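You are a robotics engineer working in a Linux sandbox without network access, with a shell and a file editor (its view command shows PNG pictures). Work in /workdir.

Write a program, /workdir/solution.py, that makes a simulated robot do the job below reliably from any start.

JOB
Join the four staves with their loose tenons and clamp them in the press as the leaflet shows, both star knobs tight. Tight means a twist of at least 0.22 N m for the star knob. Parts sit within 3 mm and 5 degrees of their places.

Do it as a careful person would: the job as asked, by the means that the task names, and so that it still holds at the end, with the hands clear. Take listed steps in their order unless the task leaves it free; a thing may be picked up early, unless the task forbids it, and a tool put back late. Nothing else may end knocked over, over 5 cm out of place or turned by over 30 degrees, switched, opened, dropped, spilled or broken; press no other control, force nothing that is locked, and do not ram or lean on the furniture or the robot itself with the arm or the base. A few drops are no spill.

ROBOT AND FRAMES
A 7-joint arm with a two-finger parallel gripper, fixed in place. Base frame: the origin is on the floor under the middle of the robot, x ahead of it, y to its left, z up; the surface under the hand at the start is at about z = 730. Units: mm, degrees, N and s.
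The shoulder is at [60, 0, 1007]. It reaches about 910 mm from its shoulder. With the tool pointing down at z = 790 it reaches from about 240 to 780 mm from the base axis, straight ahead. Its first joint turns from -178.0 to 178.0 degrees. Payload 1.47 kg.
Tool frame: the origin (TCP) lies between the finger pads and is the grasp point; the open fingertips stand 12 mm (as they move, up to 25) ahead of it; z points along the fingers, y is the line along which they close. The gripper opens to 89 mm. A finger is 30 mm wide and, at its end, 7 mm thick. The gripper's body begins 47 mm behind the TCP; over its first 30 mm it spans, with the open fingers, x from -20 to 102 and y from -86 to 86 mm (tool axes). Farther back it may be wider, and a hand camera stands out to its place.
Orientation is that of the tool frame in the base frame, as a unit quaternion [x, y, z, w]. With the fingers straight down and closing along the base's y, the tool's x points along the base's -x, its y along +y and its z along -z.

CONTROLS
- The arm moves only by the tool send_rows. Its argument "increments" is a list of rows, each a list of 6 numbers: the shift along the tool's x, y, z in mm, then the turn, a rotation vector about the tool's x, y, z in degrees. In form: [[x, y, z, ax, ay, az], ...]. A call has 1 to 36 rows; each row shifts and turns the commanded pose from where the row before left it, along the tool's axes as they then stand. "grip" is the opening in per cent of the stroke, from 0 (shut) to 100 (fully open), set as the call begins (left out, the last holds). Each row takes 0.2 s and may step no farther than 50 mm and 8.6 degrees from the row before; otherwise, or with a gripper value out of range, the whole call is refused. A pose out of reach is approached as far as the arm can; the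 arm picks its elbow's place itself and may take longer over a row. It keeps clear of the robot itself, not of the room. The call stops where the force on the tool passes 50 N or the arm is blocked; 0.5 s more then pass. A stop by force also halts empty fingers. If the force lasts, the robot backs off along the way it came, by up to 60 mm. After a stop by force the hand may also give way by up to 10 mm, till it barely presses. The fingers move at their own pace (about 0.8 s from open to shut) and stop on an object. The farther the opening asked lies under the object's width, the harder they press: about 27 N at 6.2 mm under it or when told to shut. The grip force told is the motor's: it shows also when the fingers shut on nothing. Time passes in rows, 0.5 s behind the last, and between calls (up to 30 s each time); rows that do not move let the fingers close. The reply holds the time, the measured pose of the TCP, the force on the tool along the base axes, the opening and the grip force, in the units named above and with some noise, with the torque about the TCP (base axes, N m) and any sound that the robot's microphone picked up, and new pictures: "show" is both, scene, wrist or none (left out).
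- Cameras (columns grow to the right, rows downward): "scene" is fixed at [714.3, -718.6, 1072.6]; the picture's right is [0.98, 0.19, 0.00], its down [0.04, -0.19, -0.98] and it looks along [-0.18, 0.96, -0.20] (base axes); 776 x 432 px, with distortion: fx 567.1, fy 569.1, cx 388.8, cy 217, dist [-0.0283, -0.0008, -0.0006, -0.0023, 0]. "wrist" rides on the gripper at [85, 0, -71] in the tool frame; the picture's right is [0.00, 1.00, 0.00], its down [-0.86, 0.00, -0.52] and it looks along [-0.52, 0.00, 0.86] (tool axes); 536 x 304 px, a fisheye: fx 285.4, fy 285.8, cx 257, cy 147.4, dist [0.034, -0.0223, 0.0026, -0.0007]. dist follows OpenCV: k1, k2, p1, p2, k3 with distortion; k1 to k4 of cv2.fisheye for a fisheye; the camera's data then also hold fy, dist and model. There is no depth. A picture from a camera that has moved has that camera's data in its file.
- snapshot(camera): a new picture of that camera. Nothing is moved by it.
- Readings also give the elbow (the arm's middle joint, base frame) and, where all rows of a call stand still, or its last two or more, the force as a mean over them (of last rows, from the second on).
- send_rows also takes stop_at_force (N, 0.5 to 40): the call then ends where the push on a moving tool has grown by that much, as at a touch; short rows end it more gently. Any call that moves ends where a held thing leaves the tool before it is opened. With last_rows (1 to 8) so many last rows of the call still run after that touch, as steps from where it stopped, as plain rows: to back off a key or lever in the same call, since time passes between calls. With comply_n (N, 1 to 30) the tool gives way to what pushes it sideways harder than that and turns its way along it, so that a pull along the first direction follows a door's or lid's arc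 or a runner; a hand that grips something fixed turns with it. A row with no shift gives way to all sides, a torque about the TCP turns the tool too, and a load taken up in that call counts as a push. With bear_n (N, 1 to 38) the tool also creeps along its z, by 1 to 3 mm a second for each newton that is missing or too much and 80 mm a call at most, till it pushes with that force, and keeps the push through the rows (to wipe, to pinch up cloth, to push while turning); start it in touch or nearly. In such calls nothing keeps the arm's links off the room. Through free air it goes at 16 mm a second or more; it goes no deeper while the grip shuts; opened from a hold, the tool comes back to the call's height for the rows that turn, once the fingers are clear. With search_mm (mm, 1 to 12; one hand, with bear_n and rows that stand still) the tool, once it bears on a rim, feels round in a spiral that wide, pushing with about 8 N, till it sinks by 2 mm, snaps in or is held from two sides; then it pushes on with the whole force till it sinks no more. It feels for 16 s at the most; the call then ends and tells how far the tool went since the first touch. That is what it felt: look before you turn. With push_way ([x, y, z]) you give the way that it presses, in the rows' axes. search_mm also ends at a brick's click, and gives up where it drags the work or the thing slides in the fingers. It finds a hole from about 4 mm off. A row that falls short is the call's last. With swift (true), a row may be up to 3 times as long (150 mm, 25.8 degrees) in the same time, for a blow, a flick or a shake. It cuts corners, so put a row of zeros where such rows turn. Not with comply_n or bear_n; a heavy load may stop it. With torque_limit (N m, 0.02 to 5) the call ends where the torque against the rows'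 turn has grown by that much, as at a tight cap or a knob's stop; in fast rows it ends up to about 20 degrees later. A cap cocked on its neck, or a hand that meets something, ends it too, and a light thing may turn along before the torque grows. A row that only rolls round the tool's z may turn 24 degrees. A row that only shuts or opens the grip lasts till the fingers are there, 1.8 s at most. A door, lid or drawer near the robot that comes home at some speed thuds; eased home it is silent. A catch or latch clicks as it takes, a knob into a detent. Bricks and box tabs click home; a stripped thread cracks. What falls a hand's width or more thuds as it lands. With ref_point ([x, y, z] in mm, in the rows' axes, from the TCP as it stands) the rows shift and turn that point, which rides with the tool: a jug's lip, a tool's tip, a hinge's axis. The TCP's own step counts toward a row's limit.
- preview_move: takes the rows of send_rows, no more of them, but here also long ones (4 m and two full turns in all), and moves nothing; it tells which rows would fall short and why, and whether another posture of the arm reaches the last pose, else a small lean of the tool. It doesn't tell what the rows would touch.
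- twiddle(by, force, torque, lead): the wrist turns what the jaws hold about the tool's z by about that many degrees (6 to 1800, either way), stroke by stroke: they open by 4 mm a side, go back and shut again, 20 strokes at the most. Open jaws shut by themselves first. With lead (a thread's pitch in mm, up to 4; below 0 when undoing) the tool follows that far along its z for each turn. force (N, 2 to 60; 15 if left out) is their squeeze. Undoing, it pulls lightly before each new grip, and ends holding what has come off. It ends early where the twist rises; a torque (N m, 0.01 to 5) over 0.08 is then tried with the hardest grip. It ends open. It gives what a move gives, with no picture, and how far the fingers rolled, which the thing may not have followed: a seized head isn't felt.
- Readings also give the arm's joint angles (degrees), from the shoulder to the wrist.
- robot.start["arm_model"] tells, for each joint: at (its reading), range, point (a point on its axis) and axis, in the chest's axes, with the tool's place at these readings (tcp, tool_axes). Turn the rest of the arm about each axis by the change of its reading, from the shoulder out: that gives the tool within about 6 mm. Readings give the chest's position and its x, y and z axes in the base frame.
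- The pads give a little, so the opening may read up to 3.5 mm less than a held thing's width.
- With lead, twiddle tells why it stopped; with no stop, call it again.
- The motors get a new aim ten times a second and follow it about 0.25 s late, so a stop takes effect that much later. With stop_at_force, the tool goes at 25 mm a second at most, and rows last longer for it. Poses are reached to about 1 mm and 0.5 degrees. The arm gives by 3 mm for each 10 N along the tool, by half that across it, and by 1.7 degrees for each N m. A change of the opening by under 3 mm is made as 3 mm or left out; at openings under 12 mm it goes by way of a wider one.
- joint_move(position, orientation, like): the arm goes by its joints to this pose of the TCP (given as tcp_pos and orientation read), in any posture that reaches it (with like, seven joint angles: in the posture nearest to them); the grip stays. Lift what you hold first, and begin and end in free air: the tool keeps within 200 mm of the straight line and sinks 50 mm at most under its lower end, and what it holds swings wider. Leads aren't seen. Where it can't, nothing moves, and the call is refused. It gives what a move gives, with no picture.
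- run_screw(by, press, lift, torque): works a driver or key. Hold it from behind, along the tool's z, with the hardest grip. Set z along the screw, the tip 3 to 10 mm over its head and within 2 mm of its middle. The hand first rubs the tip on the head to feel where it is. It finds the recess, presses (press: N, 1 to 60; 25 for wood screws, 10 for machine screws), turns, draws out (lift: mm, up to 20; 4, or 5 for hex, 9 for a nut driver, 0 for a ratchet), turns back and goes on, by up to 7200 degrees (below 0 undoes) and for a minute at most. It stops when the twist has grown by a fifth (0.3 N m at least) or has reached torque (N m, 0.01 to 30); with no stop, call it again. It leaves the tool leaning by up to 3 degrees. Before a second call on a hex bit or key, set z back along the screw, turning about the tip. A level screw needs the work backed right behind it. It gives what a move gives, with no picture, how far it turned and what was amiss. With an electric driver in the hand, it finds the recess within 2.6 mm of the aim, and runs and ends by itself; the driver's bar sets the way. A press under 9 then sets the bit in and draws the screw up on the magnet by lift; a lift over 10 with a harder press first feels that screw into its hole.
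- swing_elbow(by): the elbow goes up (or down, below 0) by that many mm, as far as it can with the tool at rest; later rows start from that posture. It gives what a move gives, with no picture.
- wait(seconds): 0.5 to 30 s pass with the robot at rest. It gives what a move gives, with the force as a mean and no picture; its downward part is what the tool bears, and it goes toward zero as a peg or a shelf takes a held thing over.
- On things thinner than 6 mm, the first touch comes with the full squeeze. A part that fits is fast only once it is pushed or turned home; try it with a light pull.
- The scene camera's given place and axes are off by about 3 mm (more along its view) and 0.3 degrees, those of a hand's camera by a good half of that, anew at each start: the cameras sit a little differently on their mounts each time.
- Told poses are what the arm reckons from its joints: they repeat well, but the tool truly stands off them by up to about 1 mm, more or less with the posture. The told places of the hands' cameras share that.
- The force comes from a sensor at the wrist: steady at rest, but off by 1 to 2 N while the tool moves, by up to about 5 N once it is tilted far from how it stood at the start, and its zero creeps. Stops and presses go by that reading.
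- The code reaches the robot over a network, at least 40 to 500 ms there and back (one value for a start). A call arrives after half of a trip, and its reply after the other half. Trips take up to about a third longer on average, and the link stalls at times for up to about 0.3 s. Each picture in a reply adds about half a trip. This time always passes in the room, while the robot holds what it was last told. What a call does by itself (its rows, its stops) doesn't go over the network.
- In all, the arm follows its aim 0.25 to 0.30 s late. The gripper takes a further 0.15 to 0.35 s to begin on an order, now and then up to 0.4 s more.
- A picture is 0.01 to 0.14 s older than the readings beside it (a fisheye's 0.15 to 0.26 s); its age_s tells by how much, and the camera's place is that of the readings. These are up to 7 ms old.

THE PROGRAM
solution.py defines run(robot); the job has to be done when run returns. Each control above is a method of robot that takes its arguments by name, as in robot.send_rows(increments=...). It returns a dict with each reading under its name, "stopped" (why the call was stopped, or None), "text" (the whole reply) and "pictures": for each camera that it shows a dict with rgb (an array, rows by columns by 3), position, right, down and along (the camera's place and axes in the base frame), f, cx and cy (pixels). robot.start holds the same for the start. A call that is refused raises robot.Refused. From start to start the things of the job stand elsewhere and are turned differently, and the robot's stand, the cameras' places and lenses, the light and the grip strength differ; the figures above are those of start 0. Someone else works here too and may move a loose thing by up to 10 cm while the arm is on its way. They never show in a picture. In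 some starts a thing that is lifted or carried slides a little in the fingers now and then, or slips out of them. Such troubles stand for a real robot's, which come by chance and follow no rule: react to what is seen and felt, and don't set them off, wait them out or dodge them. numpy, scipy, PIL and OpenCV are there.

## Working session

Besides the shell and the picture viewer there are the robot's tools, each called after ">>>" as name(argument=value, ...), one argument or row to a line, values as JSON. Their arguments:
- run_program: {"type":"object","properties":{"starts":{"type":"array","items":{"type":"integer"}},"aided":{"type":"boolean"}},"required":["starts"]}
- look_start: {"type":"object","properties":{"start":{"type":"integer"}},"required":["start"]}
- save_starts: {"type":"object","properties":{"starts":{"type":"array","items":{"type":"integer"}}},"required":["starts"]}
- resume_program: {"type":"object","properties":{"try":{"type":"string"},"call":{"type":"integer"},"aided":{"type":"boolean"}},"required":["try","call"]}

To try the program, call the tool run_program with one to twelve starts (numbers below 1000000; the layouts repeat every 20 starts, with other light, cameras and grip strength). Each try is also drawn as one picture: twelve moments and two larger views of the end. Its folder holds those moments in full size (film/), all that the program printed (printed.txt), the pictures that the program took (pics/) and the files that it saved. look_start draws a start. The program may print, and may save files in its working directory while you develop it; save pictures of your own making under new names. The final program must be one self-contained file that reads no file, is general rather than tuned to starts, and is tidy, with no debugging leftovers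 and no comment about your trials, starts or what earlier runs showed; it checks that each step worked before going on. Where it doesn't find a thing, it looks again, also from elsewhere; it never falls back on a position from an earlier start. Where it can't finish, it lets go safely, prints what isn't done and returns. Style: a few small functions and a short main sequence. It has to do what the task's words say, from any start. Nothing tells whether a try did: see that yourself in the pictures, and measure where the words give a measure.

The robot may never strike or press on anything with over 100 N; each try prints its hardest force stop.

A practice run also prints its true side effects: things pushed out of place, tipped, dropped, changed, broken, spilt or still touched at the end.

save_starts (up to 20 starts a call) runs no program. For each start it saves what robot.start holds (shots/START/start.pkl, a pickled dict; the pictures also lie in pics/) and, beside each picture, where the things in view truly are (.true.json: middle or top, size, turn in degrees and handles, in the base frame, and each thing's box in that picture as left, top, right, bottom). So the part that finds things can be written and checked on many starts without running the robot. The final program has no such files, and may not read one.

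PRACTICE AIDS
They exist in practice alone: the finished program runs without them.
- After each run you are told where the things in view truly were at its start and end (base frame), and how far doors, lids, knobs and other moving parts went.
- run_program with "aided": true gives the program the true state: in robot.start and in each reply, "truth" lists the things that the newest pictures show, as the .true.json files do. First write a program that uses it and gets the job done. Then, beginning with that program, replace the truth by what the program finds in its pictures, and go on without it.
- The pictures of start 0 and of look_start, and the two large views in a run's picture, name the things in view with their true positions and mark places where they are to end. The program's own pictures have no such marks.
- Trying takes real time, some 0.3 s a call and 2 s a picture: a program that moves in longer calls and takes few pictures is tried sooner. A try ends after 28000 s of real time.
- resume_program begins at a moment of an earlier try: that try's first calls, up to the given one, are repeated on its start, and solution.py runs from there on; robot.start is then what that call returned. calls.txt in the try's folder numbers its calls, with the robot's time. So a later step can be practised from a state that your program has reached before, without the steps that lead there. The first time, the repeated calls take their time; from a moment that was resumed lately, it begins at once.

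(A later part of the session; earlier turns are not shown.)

>>> run_program(
  starts=[200,201,203,205,207,210,211,213,214,215,218,219],
  aided=true,
)

```text
start 200: the program ran to its end; ended at 1326 s after 714 calls; force stops 0; side effects: none; picture: runs/016_start200/film.png
truly, at the start (base frame, mm): walnut stave middle [271.0, 561.0, 761.0], turned 146.0 degrees; loose tenon middle [687.0, 114.0, 760.0], turned -45.0 degrees; loose tenon middle [722.0, 78.0, 760.0], turned -45.0 degrees; maple stave middle [97.0, 400.0, 757.0], turned -45.0 degrees; loose tenon middle [757.0, 43.0, 760.0], turned -45.0 degrees; loose tenon middle [721.0, 148.0, 760.0], turned -45.0 degrees; cherry stave middle [300.0, 619.0, 758.0], turned 138.0 degrees; loose tenon middle [756.0, 112.0, 760.0], turned -45.0 degrees; loose tenon middle [791.0, 77.0, 760.0], turned -45.0 degrees; beech stave middle [226.0, 441.0, 759.0], turned -54.0 degrees; clamp bar middle [396.0, 170.0, 751.0], turned -45.0 degrees; nylon spacer middle [390.0, 103.0, 745.0], turned 164.0 degrees; nylon spacer middle [659.0, -1.0, 745.0], turned -55.0 degrees; star knob middle [593.0, 77.0, 752.0], turned -168.0 degrees; star knob middle [899.0, 182.0, 741.0], turned 128.0 degrees; panel press middle [506.0, 279.0, 854.0], turned -45.0 degrees
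truly, at the end (base frame, mm): walnut stave middle [505.0, 280.0, 791.0], turned 135.0 degrees; maple stave middle [506.0, 279.0, 829.0], turned -45.0 degrees; cherry stave middle [507.0, 279.0, 864.0], turned 135.0 degrees; beech stave middle [508.0, 279.0, 901.0], turned 135.0 degrees; clamp bar middle [504.0, 280.0, 931.0], turned -45.0 degrees; nylon spacer middle [408.0, 377.0, 947.0], turned 165.0 degrees; nylon spacer middle [602.0, 182.0, 947.0], turned -68.0 degrees; star knob middle [407.0, 377.0, 963.0], turned -20.0 degrees; star knob middle [603.0, 182.0, 963.0], turned 38.0 degrees; panel press middle [505.0, 280.0, 854.0], turned -45.0 degrees; tenon block middle [739.0, 96.0, 749.0], turned -45.0 degrees; striped board parts board middle [470.0, 244.0, 735.0], turned -45.0 degrees
[81] the walnut does not sit in its place
[158] the walnut did not go in
[568] the hand was held up on its way

start 201: the program ran to its end; ended at 1150 s after 596 calls; force stops 0; side effects: none; picture: runs/016_start201/film.png
truly, at the start (base frame, mm): walnut stave middle [467.0, 426.0, 761.0], turned -93.0 degrees; loose tenon middle [466.0, -205.0, 760.0], turned -90.0 degrees; loose tenon middle [466.0, -255.0, 760.0], turned -90.0 degrees; maple stave middle [223.0, 341.0, 747.0], turned 90.0 degrees; loose tenon middle [466.0, -305.0, 760.0], turned -90.0 degrees; loose tenon middle [514.0, -205.0, 760.0], turned -90.0 degrees; cherry stave middle [545.0, 409.0, 758.0], turned 97.0 degrees; loose tenon middle [514.0, -255.0, 760.0], turned -90.0 degrees; loose tenon middle [514.0, -305.0, 760.0], turned -90.0 degrees; beech stave middle [354.0, 442.0, 759.0], turned 135.0 degrees; clamp bar middle [291.0, 121.0, 751.0], turned 90.0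 degrees; nylon spacer middle [304.0, -147.0, 745.0], turned 39.0 degrees; nylon spacer middle [662.0, -66.0, 735.0], turned 155.0 degrees; star knob middle [563.0, -371.0, 752.0], turned -100.0 degrees; star knob middle [318.0, -243.0, 752.0], turned 26.0 degrees; panel press middle [455.0, 40.0, 854.0], turned -90.0 degrees
truly, at the end (base frame, mm): walnut stave middle [454.0, 40.0, 791.0], turned 90.0 degrees; maple stave middle [454.0, 41.0, 829.0], turned 90.0 degrees; cherry stave middle [454.0, 40.0, 864.0], turned 90.0 degrees; beech stave middle [453.0, 39.0, 901.0], turned 90.0 degrees; clamp bar middle [454.0, 40.0, 931.0], turned 90.0 degrees; nylon spacer middle [454.0, -99.0, 947.0], turned -133.0 degrees; nylon spacer middle [454.0, 178.0, 946.0], turned 155.0 degrees; star knob middle [454.0, -98.0, 964.0], turned -89.0 degrees; star knob middle [454.0, 178.0, 963.0], turned 114.0 degrees; panel press middle [454.0, 40.0, 854.0], turned -90.0 degrees; tenon block middle [489.0, -255.0, 749.0], turned -90.0 degrees; striped board parts board middle [405.0, 40.0, 735.0], turned -90.0 degrees

start 203: the program ran to its end; ended at 863 s after 433 calls; force stops 8, the hardest at 91 N; side effects: none; picture: runs/016_start203/film.png
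truly, at the start (base frame, mm): walnut stave middle [456.0, 529.0, 761.0], turned 90.0 degrees; loose tenon middle [516.0, -55.0, 760.0], turned -90.0 degrees; loose tenon middle [516.0, -105.0, 760.0], turned -90.0 degrees; maple stave middle [480.0, 387.0, 757.0], turned 1.0 degrees; loose tenon middle [516.0, -155.0, 760.0], turned -90.0 degrees; loose tenon middle [564.0, -55.0, 760.0], turned -90.0 degrees; cherry stave middle [560.0, 531.0, 758.0], turned 101.0 degrees; loose tenon middle [564.0, -105.0, 760.0], turned -90.0 degrees; loose tenon middle [564.0, -155.0, 760.0], turned -90.0 degrees; beech stave middle [304.0, 488.0, 759.0], turned 88.0 degrees; clamp bar middle [350.0, 190.0, 751.0], turned -90.0 degrees; nylon spacer middle [277.0, -3.0, 735.0], turned -45.0 degrees; nylon spacer middle [788.0, -37.0, 735.0], turned -16.0 degrees; star knob middle [445.0, -20.0, 752.0], turned 3.0 degrees; star knob middle [277.0, 89.0, 744.0], turned -140.0 degrees; panel press middle [505.0, 190.0, 854.0], turned -90.0 degrees
truly, at the end (base frame, mm): walnut stave middle [505.0, 190.0, 791.0], turned 90.0 degrees; maple stave middle [506.0, 191.0, 829.0], turned -90.0 degrees; cherry stave middle [507.0, 192.0, 864.0], turned 90.0 degrees; beech stave middle [507.0, 192.0, 901.0], turned -90.0 degrees; clamp bar middle [506.0, 191.0, 931.0], turned -90.0 degrees; nylon spacer middle [504.0, 328.0, 947.0], turned -37.0 degrees; nylon spacer middle [788.0, -37.0, 735.0], turned -16.0 degrees; star knob middle [445.0, -20.0, 752.0], turned 3.0 degrees; star knob middle [277.0, 89.0, 744.0], turned -140.0 degrees; tenon block middle [540.0, -105.0, 749.0], turned -90.0 degrees
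[400] the hand was held up on its way
[401] the hand was held up on its way
[402] the arm was held up on its way
[403] the arm was held up on its way
[411] the hand was held up on its way
[421] the hand was held up on its way
[432] the hand was held up on its way
[433] the hand was held up on its way
[433] not done: assemble spacer
[433] not done: assemble knob
[433] not done: assemble knob
[433] not done: tighten knob
[433] not done: tighten knob
[433] not done: tighten knob
[433] not done: tighten knob

start 205: the program ran to its end; ended at 1303 s after 625 calls; force stops 8, the hardest at 63 N; side effects: none; picture: runs/016_start205/film.png
truly, at the start (base frame, mm): walnut stave middle [552.0, 370.0, 761.0], turned 88.0 degrees; loose tenon middle [466.0, -205.0, 760.0], turned -90.0 degrees; loose tenon middle [466.0, -255.0, 760.0], turned -90.0 degrees; maple stave middle [249.0, 371.0, 757.0], turned -83.0 degrees; loose tenon middle [466.0, -305.0, 760.0], turned -90.0 degrees; loose tenon middle [514.0, -205.0, 760.0], turned -90.0 degrees; cherry stave middle [423.0, 408.0, 758.0], turned -78.0 degrees; loose tenon middle [514.0, -255.0, 760.0], turned -90.0 degrees; loose tenon middle [514.0, -305.0, 760.0], turned -90.0 degrees; beech stave middle [365.0, 345.0, 759.0], turned -90.0 degrees; clamp bar middle [293.0, -8.0, 751.0], turned 102.0 degrees; nylon spacer middle [417.0, -279.0, 745.0], turned -161.0 degrees; nylon spacer middle [676.0, -286.0, 735.0], turned -124.0 degrees; star knob middle [322.0, -361.0, 752.0], turned -67.0 degrees; star knob middle [268.0, -219.0, 752.0], turned 117.0 degrees; panel press middle [455.0, 40.0, 854.0], turned -90.0 degrees
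truly, at the end (base frame, mm): walnut stave middle [455.0, 41.0, 791.0], turned -90.0 degrees; maple stave middle [456.0, 42.0, 829.0], turned -90.0 degrees; cherry stave middle [457.0, 43.0, 864.0], turned -90.0 degrees; loose tenon middle [398.0, 19.0, 743.0], turned -178.0 degrees; beech stave middle [457.0, 42.0, 901.0], turned -90.0 degrees; clamp bar middle [455.0, 42.0, 931.0], turned 90.0 degrees; nylon spacer middle [455.0, 180.0, 947.0], turned -160.0 degrees; nylon spacer middle [676.0, -286.0, 735.0], turned -124.0 degrees; star knob middle [322.0, -361.0, 752.0], turned -67.0 degrees; star knob middle [268.0, -219.0, 752.0], turned 117.0 degrees; tenon block middle [493.0, -255.0, 749.0], turned -89.0 degrees
[337] the beech did not go in
[372] the beech did not go in
[409] the beech did not go in
[446] the beech did not go in
[492] the fingers were held up over the bar
[556] the hand was held up on its way
[566] the hand was held up on its way
[576] the hand was held up on its way
[585] the hand was held up on its way
[595] the hand was held up on its way
[604] the hand was held up on its way
[614] the hand was held up on its way
[624] the hand was held up on its way
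[625] not done: assemble spacer
[625] not done: assemble knob
[625] not done: assemble knob
[625] not done: tighten knob
[625] not done: tighten knob
[625] not done: tighten knob
[625] not done: tighten knob

start 207: the program ran to its end; ended at 815 s after 444 calls; force stops 7, the hardest at 61 N; side effects: none; picture: runs/016_start207/film.png
truly, at the start (base frame, mm): walnut stave middle [256.0, 236.0, 761.0], turned 91.0 degrees; loose tenon middle [466.0, -105.0, 760.0], turned -90.0 degrees; loose tenon middle [466.0, -155.0, 760.0], turned -90.0 degrees; maple stave middle [308.0, 456.0, 757.0], turned 97.0 degrees; loose tenon middle [466.0, -205.0, 760.0], turned -90.0 degrees; loose tenon middle [514.0, -105.0, 760.0], turned -90.0 degrees; cherry stave middle [533.0, 451.0, 758.0], turned -94.0 degrees; loose tenon middle [514.0, -155.0, 760.0], turned -90.0 degrees; loose tenon middle [514.0, -205.0, 760.0], turned -90.0 degrees; beech stave middle [401.0, 520.0, 759.0], turned 116.0 degrees; clamp bar middle [315.0, 86.0, 751.0], turned 95.0 degrees; nylon spacer middle [404.0, -130.0, 745.0], turned 116.0 degrees; nylon spacer middle [687.0, 15.0, 735.0], turned 111.0 degrees; star knob middle [333.0, -217.0, 752.0], turned 39.0 degrees; star knob middle [226.0, -85.0, 744.0], turned 89.0 degrees; panel press middle [455.0, 140.0, 854.0], turned -90.0 degrees
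truly, at the end (base frame, mm): walnut stave middle [455.0, 140.0, 791.0], turned 90.0 degrees; maple stave middle [456.0, 140.0, 829.0], turned 90.0 degrees; cherry stave middle [457.0, 139.0, 864.0], turned 90.0 degrees; beech stave middle [457.0, 140.0, 901.0], turned 90.0 degrees; clamp bar middle [455.0, 139.0, 931.0], turned 90.0 degrees; nylon spacer middle [404.0, -130.0, 745.0], turned 116.0 degrees; nylon spacer middle [687.0, 15.0, 735.0], turned 111.0 degrees; star knob middle [333.0, -217.0, 752.0], turned 39.0 degrees; star knob middle [226.0, -85.0, 744.0], turned 89.0 degrees; panel press middle [455.0, 140.0, 854.0], turned -90.0 degrees; tenon block middle [492.0, -155.0, 749.0], turned -90.0 degrees; striped board parts board middle [405.0, 140.0, 735.0], turned -90.0 degrees
[377] the hand was held up on its way
[379] the hand was held up on its way
[387] the hand was held up on its way
[396] the hand was held up on its way
[412] the hand was held up on its way
[422] the hand was held up on its way
[432] the hand was held up on its way
[442] the hand was held up on its way
[444] not done: assemble spacer
[444] not done: assemble spacer
[444] not done: assemble knob
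[444] not done: assemble knob
[444] not done: tighten knob
[444] not done: tighten knob
[444] not done: tighten knob
[444] not done: tighten knob

start 210: the program ran to its end; ended at 1624 s after 838 calls; force stops 0; side effects: none; picture: runs/016_start210/film.png
truly, at the start (base frame, mm): walnut stave middle [455.0, 224.0, 761.0], turned -90.0 degrees; loose tenon middle [516.0, -405.0, 760.0], turned -90.0 degrees; loose tenon middle [516.0, -455.0, 760.0], turned -90.0 degrees; maple stave middle [608.0, 20.0, 757.0], turned -93.0 degrees; loose tenon middle [516.0, -505.0, 760.0], turned -90.0 degrees; loose tenon middle [564.0, -405.0, 760.0], turned -90.0 degrees; cherry stave middle [565.0, 145.0, 758.0], turned -90.0 degrees; loose tenon middle [564.0, -455.0, 760.0], turned -90.0 degrees; loose tenon middle [564.0, -505.0, 760.0], turned -90.0 degrees; beech stave middle [415.0, 145.0, 759.0], turned -90.0 degrees; clamp bar middle [350.0, -160.0, 751.0], turned -90.0 degrees; nylon spacer middle [283.0, -257.0, 741.0], turned -136.0 degrees; nylon spacer middle [393.0, -522.0, 745.0], turned -162.0 degrees; star knob middle [338.0, -476.0, 752.0], turned 35.0 degrees; star knob middle [684.0, -491.0, 741.0], turned 57.0 degrees
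truly, at the end (base frame, mm): walnut stave middle [505.0, -159.0, 791.0], turned -90.0 degrees; maple stave middle [505.0, -158.0, 829.0], turned 90.0 degrees; loose tenon middle [398.0, -142.0, 743.0], turned 72.0 degrees; cherry stave middle [505.0, -158.0, 864.0], turned -89.0 degrees; loose tenon middle [507.0, -241.0, 890.0], turned -99.0 degrees; beech stave middle [500.0, 139.0, 855.0], turned -1.0 degrees; clamp bar middle [350.0, -160.0, 751.0], turned -90.0 degrees; nylon spacer middle [283.0, -257.0, 741.0], turned -136.0 degrees; nylon spacer middle [393.0, -522.0, 745.0], turned -162.0 degrees; star knob middle [338.0, -476.0, 752.0], turned 35.0 degrees; star knob middle [684.0, -491.0, 741.0], turned 57.0 degrees; panel press middle [505.0, -160.0, 854.0], turned -90.0 degrees; striped board parts board middle [455.0, -160.0, 735.0], turned -90.0 degrees
truly, parts that move: light switch rocker turns from -7 (shut) to 7 (open) degrees: 7 at the start, 7 to 7 on the way, 7 at the end
[343] the beech did not go in
[381] the beech did not go in
[404] the beech slipped out of the fingers
[454] the beech slipped out of the fingers
[558] the fingers did not close on the beech properly
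[647] the beech is nowhere to be seen
[740] the hand cannot get at the beech
[837] the beech is not where it was seen
[838] not done: assemble beech
[838] not done: assemble bar
[838] not done: assemble spacer
[838] not done: assemble spacer
[838] not done: assemble knob
[838] not done: assemble knob
[838] not done: tighten knob
[838] not done: tighten knob
[838] not done: tighten knob
[838] not done: tighten knob

start 211: the program ran to its end; ended at 1912 s after 978 calls; force stops 0; side effects: none; picture: runs/016_start211/film.png
truly, at the start (base frame, mm): walnut stave middle [467.0, 227.0, 761.0], turned -93.0 degrees; loose tenon middle [516.0, -305.0, 760.0], turned -90.0 degrees; loose tenon middle [516.0, -355.0, 760.0], turned -90.0 degrees; maple stave middle [315.0, 275.0, 757.0], turned -90.0 degrees; loose tenon middle [516.0, -405.0, 760.0], turned -90.0 degrees; loose tenon middle [564.0, -305.0, 760.0], turned -90.0 degrees; cherry stave middle [565.0, 245.0, 758.0], turned -90.0 degrees; loose tenon middle [564.0, -355.0, 760.0], turned -90.0 degrees; loose tenon middle [564.0, -405.0, 760.0], turned -90.0 degrees; beech stave middle [405.0, 333.0, 759.0], turned -81.0 degrees; clamp bar middle [312.0, -288.0, 751.0], turned 102.0 degrees; nylon spacer middle [443.0, -249.0, 745.0], turned 71.0 degrees; nylon spacer middle [463.0, -293.0, 745.0], turned -91.0 degrees; star knob middle [421.0, -458.0, 752.0], turned -60.0 degrees; star knob middle [731.0, -465.0, 741.0], turned 92.0 degrees; tenon block middle [540.0, -355.0, 749.0], turned -90.0 degrees
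truly, at the end (base frame, mm): walnut stave middle [505.0, -60.0, 791.0], turned 90.0 degrees; maple stave middle [506.0, -61.0, 829.0], turned -90.0 degrees; cherry stave middle [507.0, -60.0, 864.0], turned -90.0 degrees; beech stave middle [507.0, -60.0, 901.0], turned -90.0 degrees; clamp bar middle [505.0, -60.0, 931.0], turned 90.0 degrees; nylon spacer middle [505.0, 77.0, 947.0], turned 69.0 degrees; nylon spacer middle [506.0, -198.0, 947.0], turned -92.0 degrees; star knob middle [505.0, 78.0, 971.0], turned -90.0 degrees; star knob middle [736.0, -600.0, 744.0], turned 61.0 degrees; panel press middle [505.0, -60.0, 854.0], turned -90.0 degrees; striped board parts board middle [455.0, -60.0, 735.0], turned -90.0 degrees; striped board leaflet middle [745.0, 206.0, 863.0], turned -89.0 degrees; tenon block middle [540.0, -355.0, 749.0], turned -90.0 degrees
[430] the fingers did not close on the knob properly
[475] the knob slipped out of the fingers
[483] the hand cannot get at the knob
[573] the knob is nowhere to be seen
[657] the hand cannot get at the knob
[747] the knob is nowhere to be seen
[798] the hand cannot get at the knob
[888] the hand cannot get at the knob
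[978] the knob is nowhere to be seen
[978] not done: assemble knob
[978] not done: tighten knob
[978] not done: tighten knob
[978] not done: tighten knob
[978] not done: tighten knob

start 213: the program ran to its end; ended at 1499 s after 916 calls; force stops 0; side effects: none; picture: runs/016_start213/film.png
truly, at the start (base frame, mm): walnut stave middle [173.0, 590.0, 761.0], turned -45.0 degrees; loose tenon middle [581.0, 220.0, 760.0], turned -45.0 degrees; loose tenon middle [616.0, 185.0, 760.0], turned -45.0 degrees; maple stave middle [19.0, 477.0, 757.0], turned 141.0 degrees; loose tenon middle [651.0, 149.0, 760.0], turned -45.0 degrees; loose tenon middle [614.0, 254.0, 760.0], turned -45.0 degrees; cherry stave middle [226.0, 643.0, 758.0], turned -45.0 degrees; loose tenon middle [650.0, 218.0, 760.0], turned -45.0 degrees; loose tenon middle [685.0, 183.0, 760.0], turned -45.0 degrees; beech stave middle [120.0, 537.0, 759.0], turned -45.0 degrees; clamp bar middle [290.0, 276.0, 751.0], turned -45.0 degrees; nylon spacer middle [435.0, 148.0, 745.0], turned 180.0 degrees; nylon spacer middle [687.0, 86.0, 745.0], turned 24.0 degrees; star knob middle [244.0, 213.0, 744.0], turned -45.0 degrees; star knob middle [552.0, 24.0, 752.0], turned -131.0 degrees; panel press middle [400.0, 385.0, 854.0], turned -45.0 degrees
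truly, at the end (base frame, mm): walnut stave middle [443.0, 341.0, 793.0], turned -45.0 degrees; maple stave middle [443.0, 340.0, 831.0], turned 135.0 degrees; cherry stave middle [442.0, 340.0, 866.0], turned -45.0 degrees; beech stave middle [442.0, 340.0, 903.0], turned -45.0 degrees; clamp bar middle [441.0, 342.0, 936.0], turned -45.0 degrees; nylon spacer middle [343.0, 441.0, 946.0], turned 178.0 degrees; nylon spacer middle [539.0, 246.0, 958.0], turned -166.0 degrees; star knob middle [343.0, 440.0, 963.0], turned 154.0 degrees; star knob middle [538.0, 246.0, 975.0], turned -161.0 degrees
[364] the fingers did not close on the spacer properly
[614] the hand was held up on its way
[658] a move was refused: it found no way there; nothing moved
[701] a move was refused: it found no way there; nothing moved
[744] a move was refused: it found no way there; nothing moved
[787] a move was refused: it found no way there; nothing moved
[830] a move was refused: it found no way there; nothing moved
[873] a move was refused: it found no way there; nothing moved
[916] a move was refused: it found no way there; nothing moved
[916] not done: tighten knob
[916] not done: tighten knob
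[916] not done: tighten knob

start 214: the program ran to its end; ended at 1972 s after 1313 calls; force stops 0; side effects: none; picture: runs/016_start214/film.png
truly, at the start (base frame, mm): walnut stave middle [490.0, 295.0, 761.0], turned -90.0 degrees; loose tenon middle [516.0, -255.0, 760.0], turned -90.0 degrees; loose tenon middle [516.0, -305.0, 760.0], turned -90.0 degrees; maple stave middle [340.0, 295.0, 757.0], turned -90.0 degrees; loose tenon middle [516.0, -355.0, 760.0], turned -90.0 degrees; loose tenon middle [564.0, -255.0, 760.0], turned -90.0 degrees; cherry stave middle [547.0, 310.0, 758.0], turned 78.0 degrees; loose tenon middle [564.0, -305.0, 760.0], turned -90.0 degrees; loose tenon middle [564.0, -355.0, 760.0], turned -90.0 degrees; beech stave middle [413.0, 348.0, 759.0], turned -89.0 degrees; clamp bar middle [365.0, -35.0, 751.0], turned -91.0 degrees; nylon spacer middle [273.0, 30.0, 735.0], turned -132.0 degrees; nylon spacer middle [548.0, -422.0, 745.0], turned -2.0 degrees; star knob middle [436.0, -338.0, 752.0], turned -28.0 degrees; star knob middle [388.0, -232.0, 752.0], turned 97.0 degrees; panel press middle [505.0, -10.0, 854.0], turned -90.0 degrees
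truly, at the end (base frame, mm): walnut stave middle [512.0, -89.0, 794.0], turned -88.0 degrees; maple stave middle [512.0, -89.0, 832.0], turned -88.0 degrees; cherry stave middle [512.0, -89.0, 867.0], turned -88.0 degrees; beech stave middle [511.0, -88.0, 904.0], turned -88.0 degrees; clamp bar middle [512.0, -86.0, 936.0], turned -88.0 degrees; nylon spacer middle [508.0, 53.0, 946.0], turned -135.0 degrees; nylon spacer middle [517.0, -223.0, 958.0], turned -109.0 degrees; star knob middle [516.0, -223.0, 975.0], turned -130.0 degrees; star knob middle [508.0, 53.0, 963.0], turned 175.0 degrees
[153] the maple slipped out of the fingers
[520] the knob did not go in
[661] a knob is not down and tight yet
[755] the press is nowhere to be seen
[848] the press is nowhere to be seen
[941] the press is nowhere to be seen
[1034] the press is nowhere to be seen
[1127] the press is nowhere to be seen
[1220] the press is nowhere to be seen
[1313] the press is nowhere to be seen
[1313] not done: tighten knob
[1313] not done: tighten knob
[1313] not done: tighten knob

start 215: the program ran to its end; ended at 1270 s after 719 calls; force stops 0; side effects: press spacer1 on the floor; picture: runs/016_start215/film.png
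truly, at the start (base frame, mm): walnut stave middle [244.0, 590.0, 761.0], turned -45.0 degrees; loose tenon middle [651.0, 220.0, 760.0], turned -45.0 degrees; loose tenon middle [687.0, 185.0, 760.0], turned -45.0 degrees; maple stave middle [76.0, 519.0, 757.0], turned -71.0 degrees; loose tenon middle [722.0, 149.0, 760.0], turned -45.0 degrees; loose tenon middle [685.0, 254.0, 760.0], turned -45.0 degrees; cherry stave middle [259.0, 709.0, 758.0], turned 141.0 degrees; loose tenon middle [721.0, 218.0, 760.0], turned -45.0 degrees; loose tenon middle [756.0, 183.0, 760.0], turned -45.0 degrees; beech stave middle [208.0, 570.0, 759.0], turned -49.0 degrees; clamp bar middle [375.0, 267.0, 751.0], turned -52.0 degrees; nylon spacer middle [783.0, 111.0, 745.0], turned -92.0 degrees; nylon spacer middle [573.0, -41.0, 735.0], turned 152.0 degrees; star knob middle [845.0, 194.0, 744.0], turned 130.0 degrees; star knob middle [546.0, 59.0, 752.0], turned 23.0 degrees; panel press middle [470.0, 385.0, 854.0], turned -45.0 degrees
truly, at the end (base frame, mm): walnut stave middle [468.0, 376.0, 791.0], turned -50.0 degrees; maple stave middle [468.0, 375.0, 829.0], turned 130.0 degrees; cherry stave middle [468.0, 375.0, 864.0], turned 130.0 degrees; beech stave middle [469.0, 374.0, 901.0], turned 130.0 degrees; clamp bar middle [468.0, 376.0, 939.0], turned 131.0 degrees; nylon spacer middle [378.0, 482.0, 946.0], turned -95.0 degrees; star knob middle [238.0, 356.0, 752.0], turned -39.0 degrees; star knob middle [379.0, 481.0, 963.0], turned 86.0 degrees; panel press middle [468.0, 376.0, 854.0], turned -50.0 degrees; tenon block middle [702.0, 200.0, 749.0], turned -45.0 degrees; striped board parts board middle [435.0, 350.0, 735.0], turned -45.0 degrees
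[604] the knob is not where it was seen
[611] the knob is not where it was seen
[618] the knob is not where it was seen
[625] the knob is not where it was seen
[632] the knob is not where it was seen
[639] the knob is not where it was seen
[698] the hand was held up on its way
[719] the knob is not where it was seen
[719] not done: tighten knob
[719] not done: tighten knob
[719] not done: tighten knob

start 218: the program ran to its end; ended at 1381 s after 688 calls; force stops 1, the hardest at 50 N; side effects: none; picture: runs/016_start218/film.png
truly, at the start (base frame, mm): walnut stave middle [244.0, 520.0, 761.0], turned -45.0 degrees; loose tenon middle [651.0, 149.0, 760.0], turned -45.0 degrees; loose tenon middle [687.0, 114.0, 760.0], turned -45.0 degrees; maple stave middle [138.0, 414.0, 757.0], turned -45.0 degrees; loose tenon middle [722.0, 78.0, 760.0], turned -45.0 degrees; loose tenon middle [685.0, 183.0, 760.0], turned -45.0 degrees; cherry stave middle [307.0, 607.0, 758.0], turned 132.0 degrees; loose tenon middle [721.0, 148.0, 760.0], turned -45.0 degrees; loose tenon middle [756.0, 112.0, 760.0], turned -45.0 degrees; beech stave middle [191.0, 467.0, 759.0], turned -45.0 degrees; clamp bar middle [361.0, 205.0, 751.0], turned -45.0 degrees; nylon spacer middle [507.0, -42.0, 741.0], turned -44.0 degrees; nylon spacer middle [814.0, 87.0, 745.0], turned -14.0 degrees; star knob middle [327.0, 158.0, 752.0], turned -104.0 degrees; star knob middle [655.0, 1.0, 752.0], turned -98.0 degrees; striped board leaflet middle [428.0, 684.0, 863.0], turned -46.0 degrees
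truly, at the end (base frame, mm): walnut stave middle [471.0, 316.0, 791.0], turned -45.0 degrees; maple stave middle [470.0, 316.0, 829.0], turned -45.0 degrees; cherry stave middle [470.0, 315.0, 864.0], turned -45.0 degrees; beech stave middle [470.0, 315.0, 901.0], turned -45.0 degrees; clamp bar middle [470.0, 315.0, 931.0], turned -45.0 degrees; nylon spacer middle [526.0, -49.0, 741.0], turned -45.0 degrees; nylon spacer middle [814.0, 88.0, 745.0], turned -14.0 degrees; star knob middle [328.0, 158.0, 752.0], turned -104.0 degrees; star knob middle [656.0, 1.0, 752.0], turned -98.0 degrees; tenon block middle [703.0, 130.0, 749.0], turned -46.0 degrees
[177] the fingers were held up over the maple
[412] the fingers did not close on the spacer properly
[427] the fingers did not close on the spacer properly
[442] the fingers did not close on the spacer properly
[457] the fingers did not close on the spacer properly
[472] the fingers did not close on the spacer properly
[526] the fingers did not close on the spacer properly
[610] the spacer is not where it was seen
[687] the spacer is not where it was seen
[688] not done: assemble spacer
[688] not done: assemble spacer
[688] not done: assemble knob
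[688] not done: assemble knob
[688] not done: tighten knob
[688] not done: tighten knob
[688] not done: tighten knob
[688] not done: tighten knob

start 219: the program ran to its end; ended at 1398 s after 784 calls; force stops 0; side effects: none; picture: runs/016_start219/film.png
truly, at the start (base frame, mm): walnut stave middle [315.0, 520.0, 761.0], turned -45.0 degrees; loose tenon middle [722.0, 149.0, 760.0], turned -45.0 degrees; loose tenon middle [757.0, 114.0, 760.0], turned -45.0 degrees; maple stave middle [144.0, 450.0, 757.0], turned 113.0 degrees; loose tenon middle [793.0, 78.0, 760.0], turned -45.0 degrees; loose tenon middle [756.0, 183.0, 760.0], turned -45.0 degrees; cherry stave middle [318.0, 591.0, 758.0], turned 125.0 degrees; loose tenon middle [791.0, 148.0, 760.0], turned -45.0 degrees; loose tenon middle [827.0, 112.0, 760.0], turned -45.0 degrees; beech stave middle [262.0, 467.0, 759.0], turned -45.0 degrees; clamp bar middle [431.0, 205.0, 751.0], turned -45.0 degrees; nylon spacer middle [894.0, 210.0, 735.0], turned 10.0 degrees; nylon spacer middle [651.0, -123.0, 735.0], turned -175.0 degrees; star knob middle [657.0, 56.0, 752.0], turned 81.0 degrees; star knob middle [774.0, -58.0, 752.0], turned 163.0 degrees
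truly, at the end (base frame, mm): walnut stave middle [540.0, 315.0, 791.0], turned -45.0 degrees; maple stave middle [540.0, 316.0, 829.0], turned -45.0 degrees; cherry stave middle [539.0, 317.0, 864.0], turned -44.0 degrees; loose tenon middle [843.0, 352.0, 733.0], turned -119.0 degrees; beech stave middle [538.0, 317.0, 901.0], turned -43.0 degrees; clamp bar middle [431.0, 205.0, 751.0], turned -45.0 degrees; nylon spacer middle [894.0, 210.0, 735.0], turned 10.0 degrees; nylon spacer middle [651.0, -123.0, 735.0], turned -175.0 degrees; star knob middle [657.0, 56.0, 752.0], turned 81.0 degrees; star knob middle [774.0, -58.0, 752.0], turned 163.0 degrees
[329] the beech did not go in
[367] the beech did not go in
[409] the beech does not sit in its place
[484] the press is nowhere to be seen
[559] the press is nowhere to be seen
[634] the press is nowhere to be seen
[709] the press is nowhere to be seen
[784] the press is nowhere to be seen
[784] not done: assemble beech
[784] not done: assemble bar
[784] not done: assemble spacer
[784] not done: assemble spacer
[784] not done: assemble knob
[784] not done: assemble knob
[784] not done: tighten knob
[784] not done: tighten knob
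[784] not done: tighten knob
[784] not done: tighten knob
```

```bash
cd /workdir; wc -l src/*.py; cat tmp/lg.sh
```

```text
   89 src/a_geometry.py
  120 src/b_parts.py
   90 src/c_vision.py
  193 src/d_find.py
  125 src/e_arm.py
  142 src/f_plan.py
  142 src/g_look.py
  201 src/h_work.py
 1102 total
#!/bin/bash
# lg.sh RUN from to : short log
awk -v a=${2:-0} -v b=${3:-99999} '{ if ($1+0>0) n=$1+0; if (n>=a && n<=b) print }' /workdir/runs/$1/log.txt | grep -v ' snap$' | grep -v ' join ' | grep -v ' wait ' | sed -e 's/np.float64(\([0-9]*\)[.0-9]*)/\1/g' -e 's/mean force.*//' -e 's/ (0.0s)//' -e "s/'//g" -e 's/stopped in row \([0-9]*\): \(.\{28\}\).*/STOP\1 \2/' -e 's/ J3 [-0-9.]*//' -e 's/d(local)/d/' -e 's/  */ /g' -e 's/\[ /[/g' -e 's/, / /g'
```

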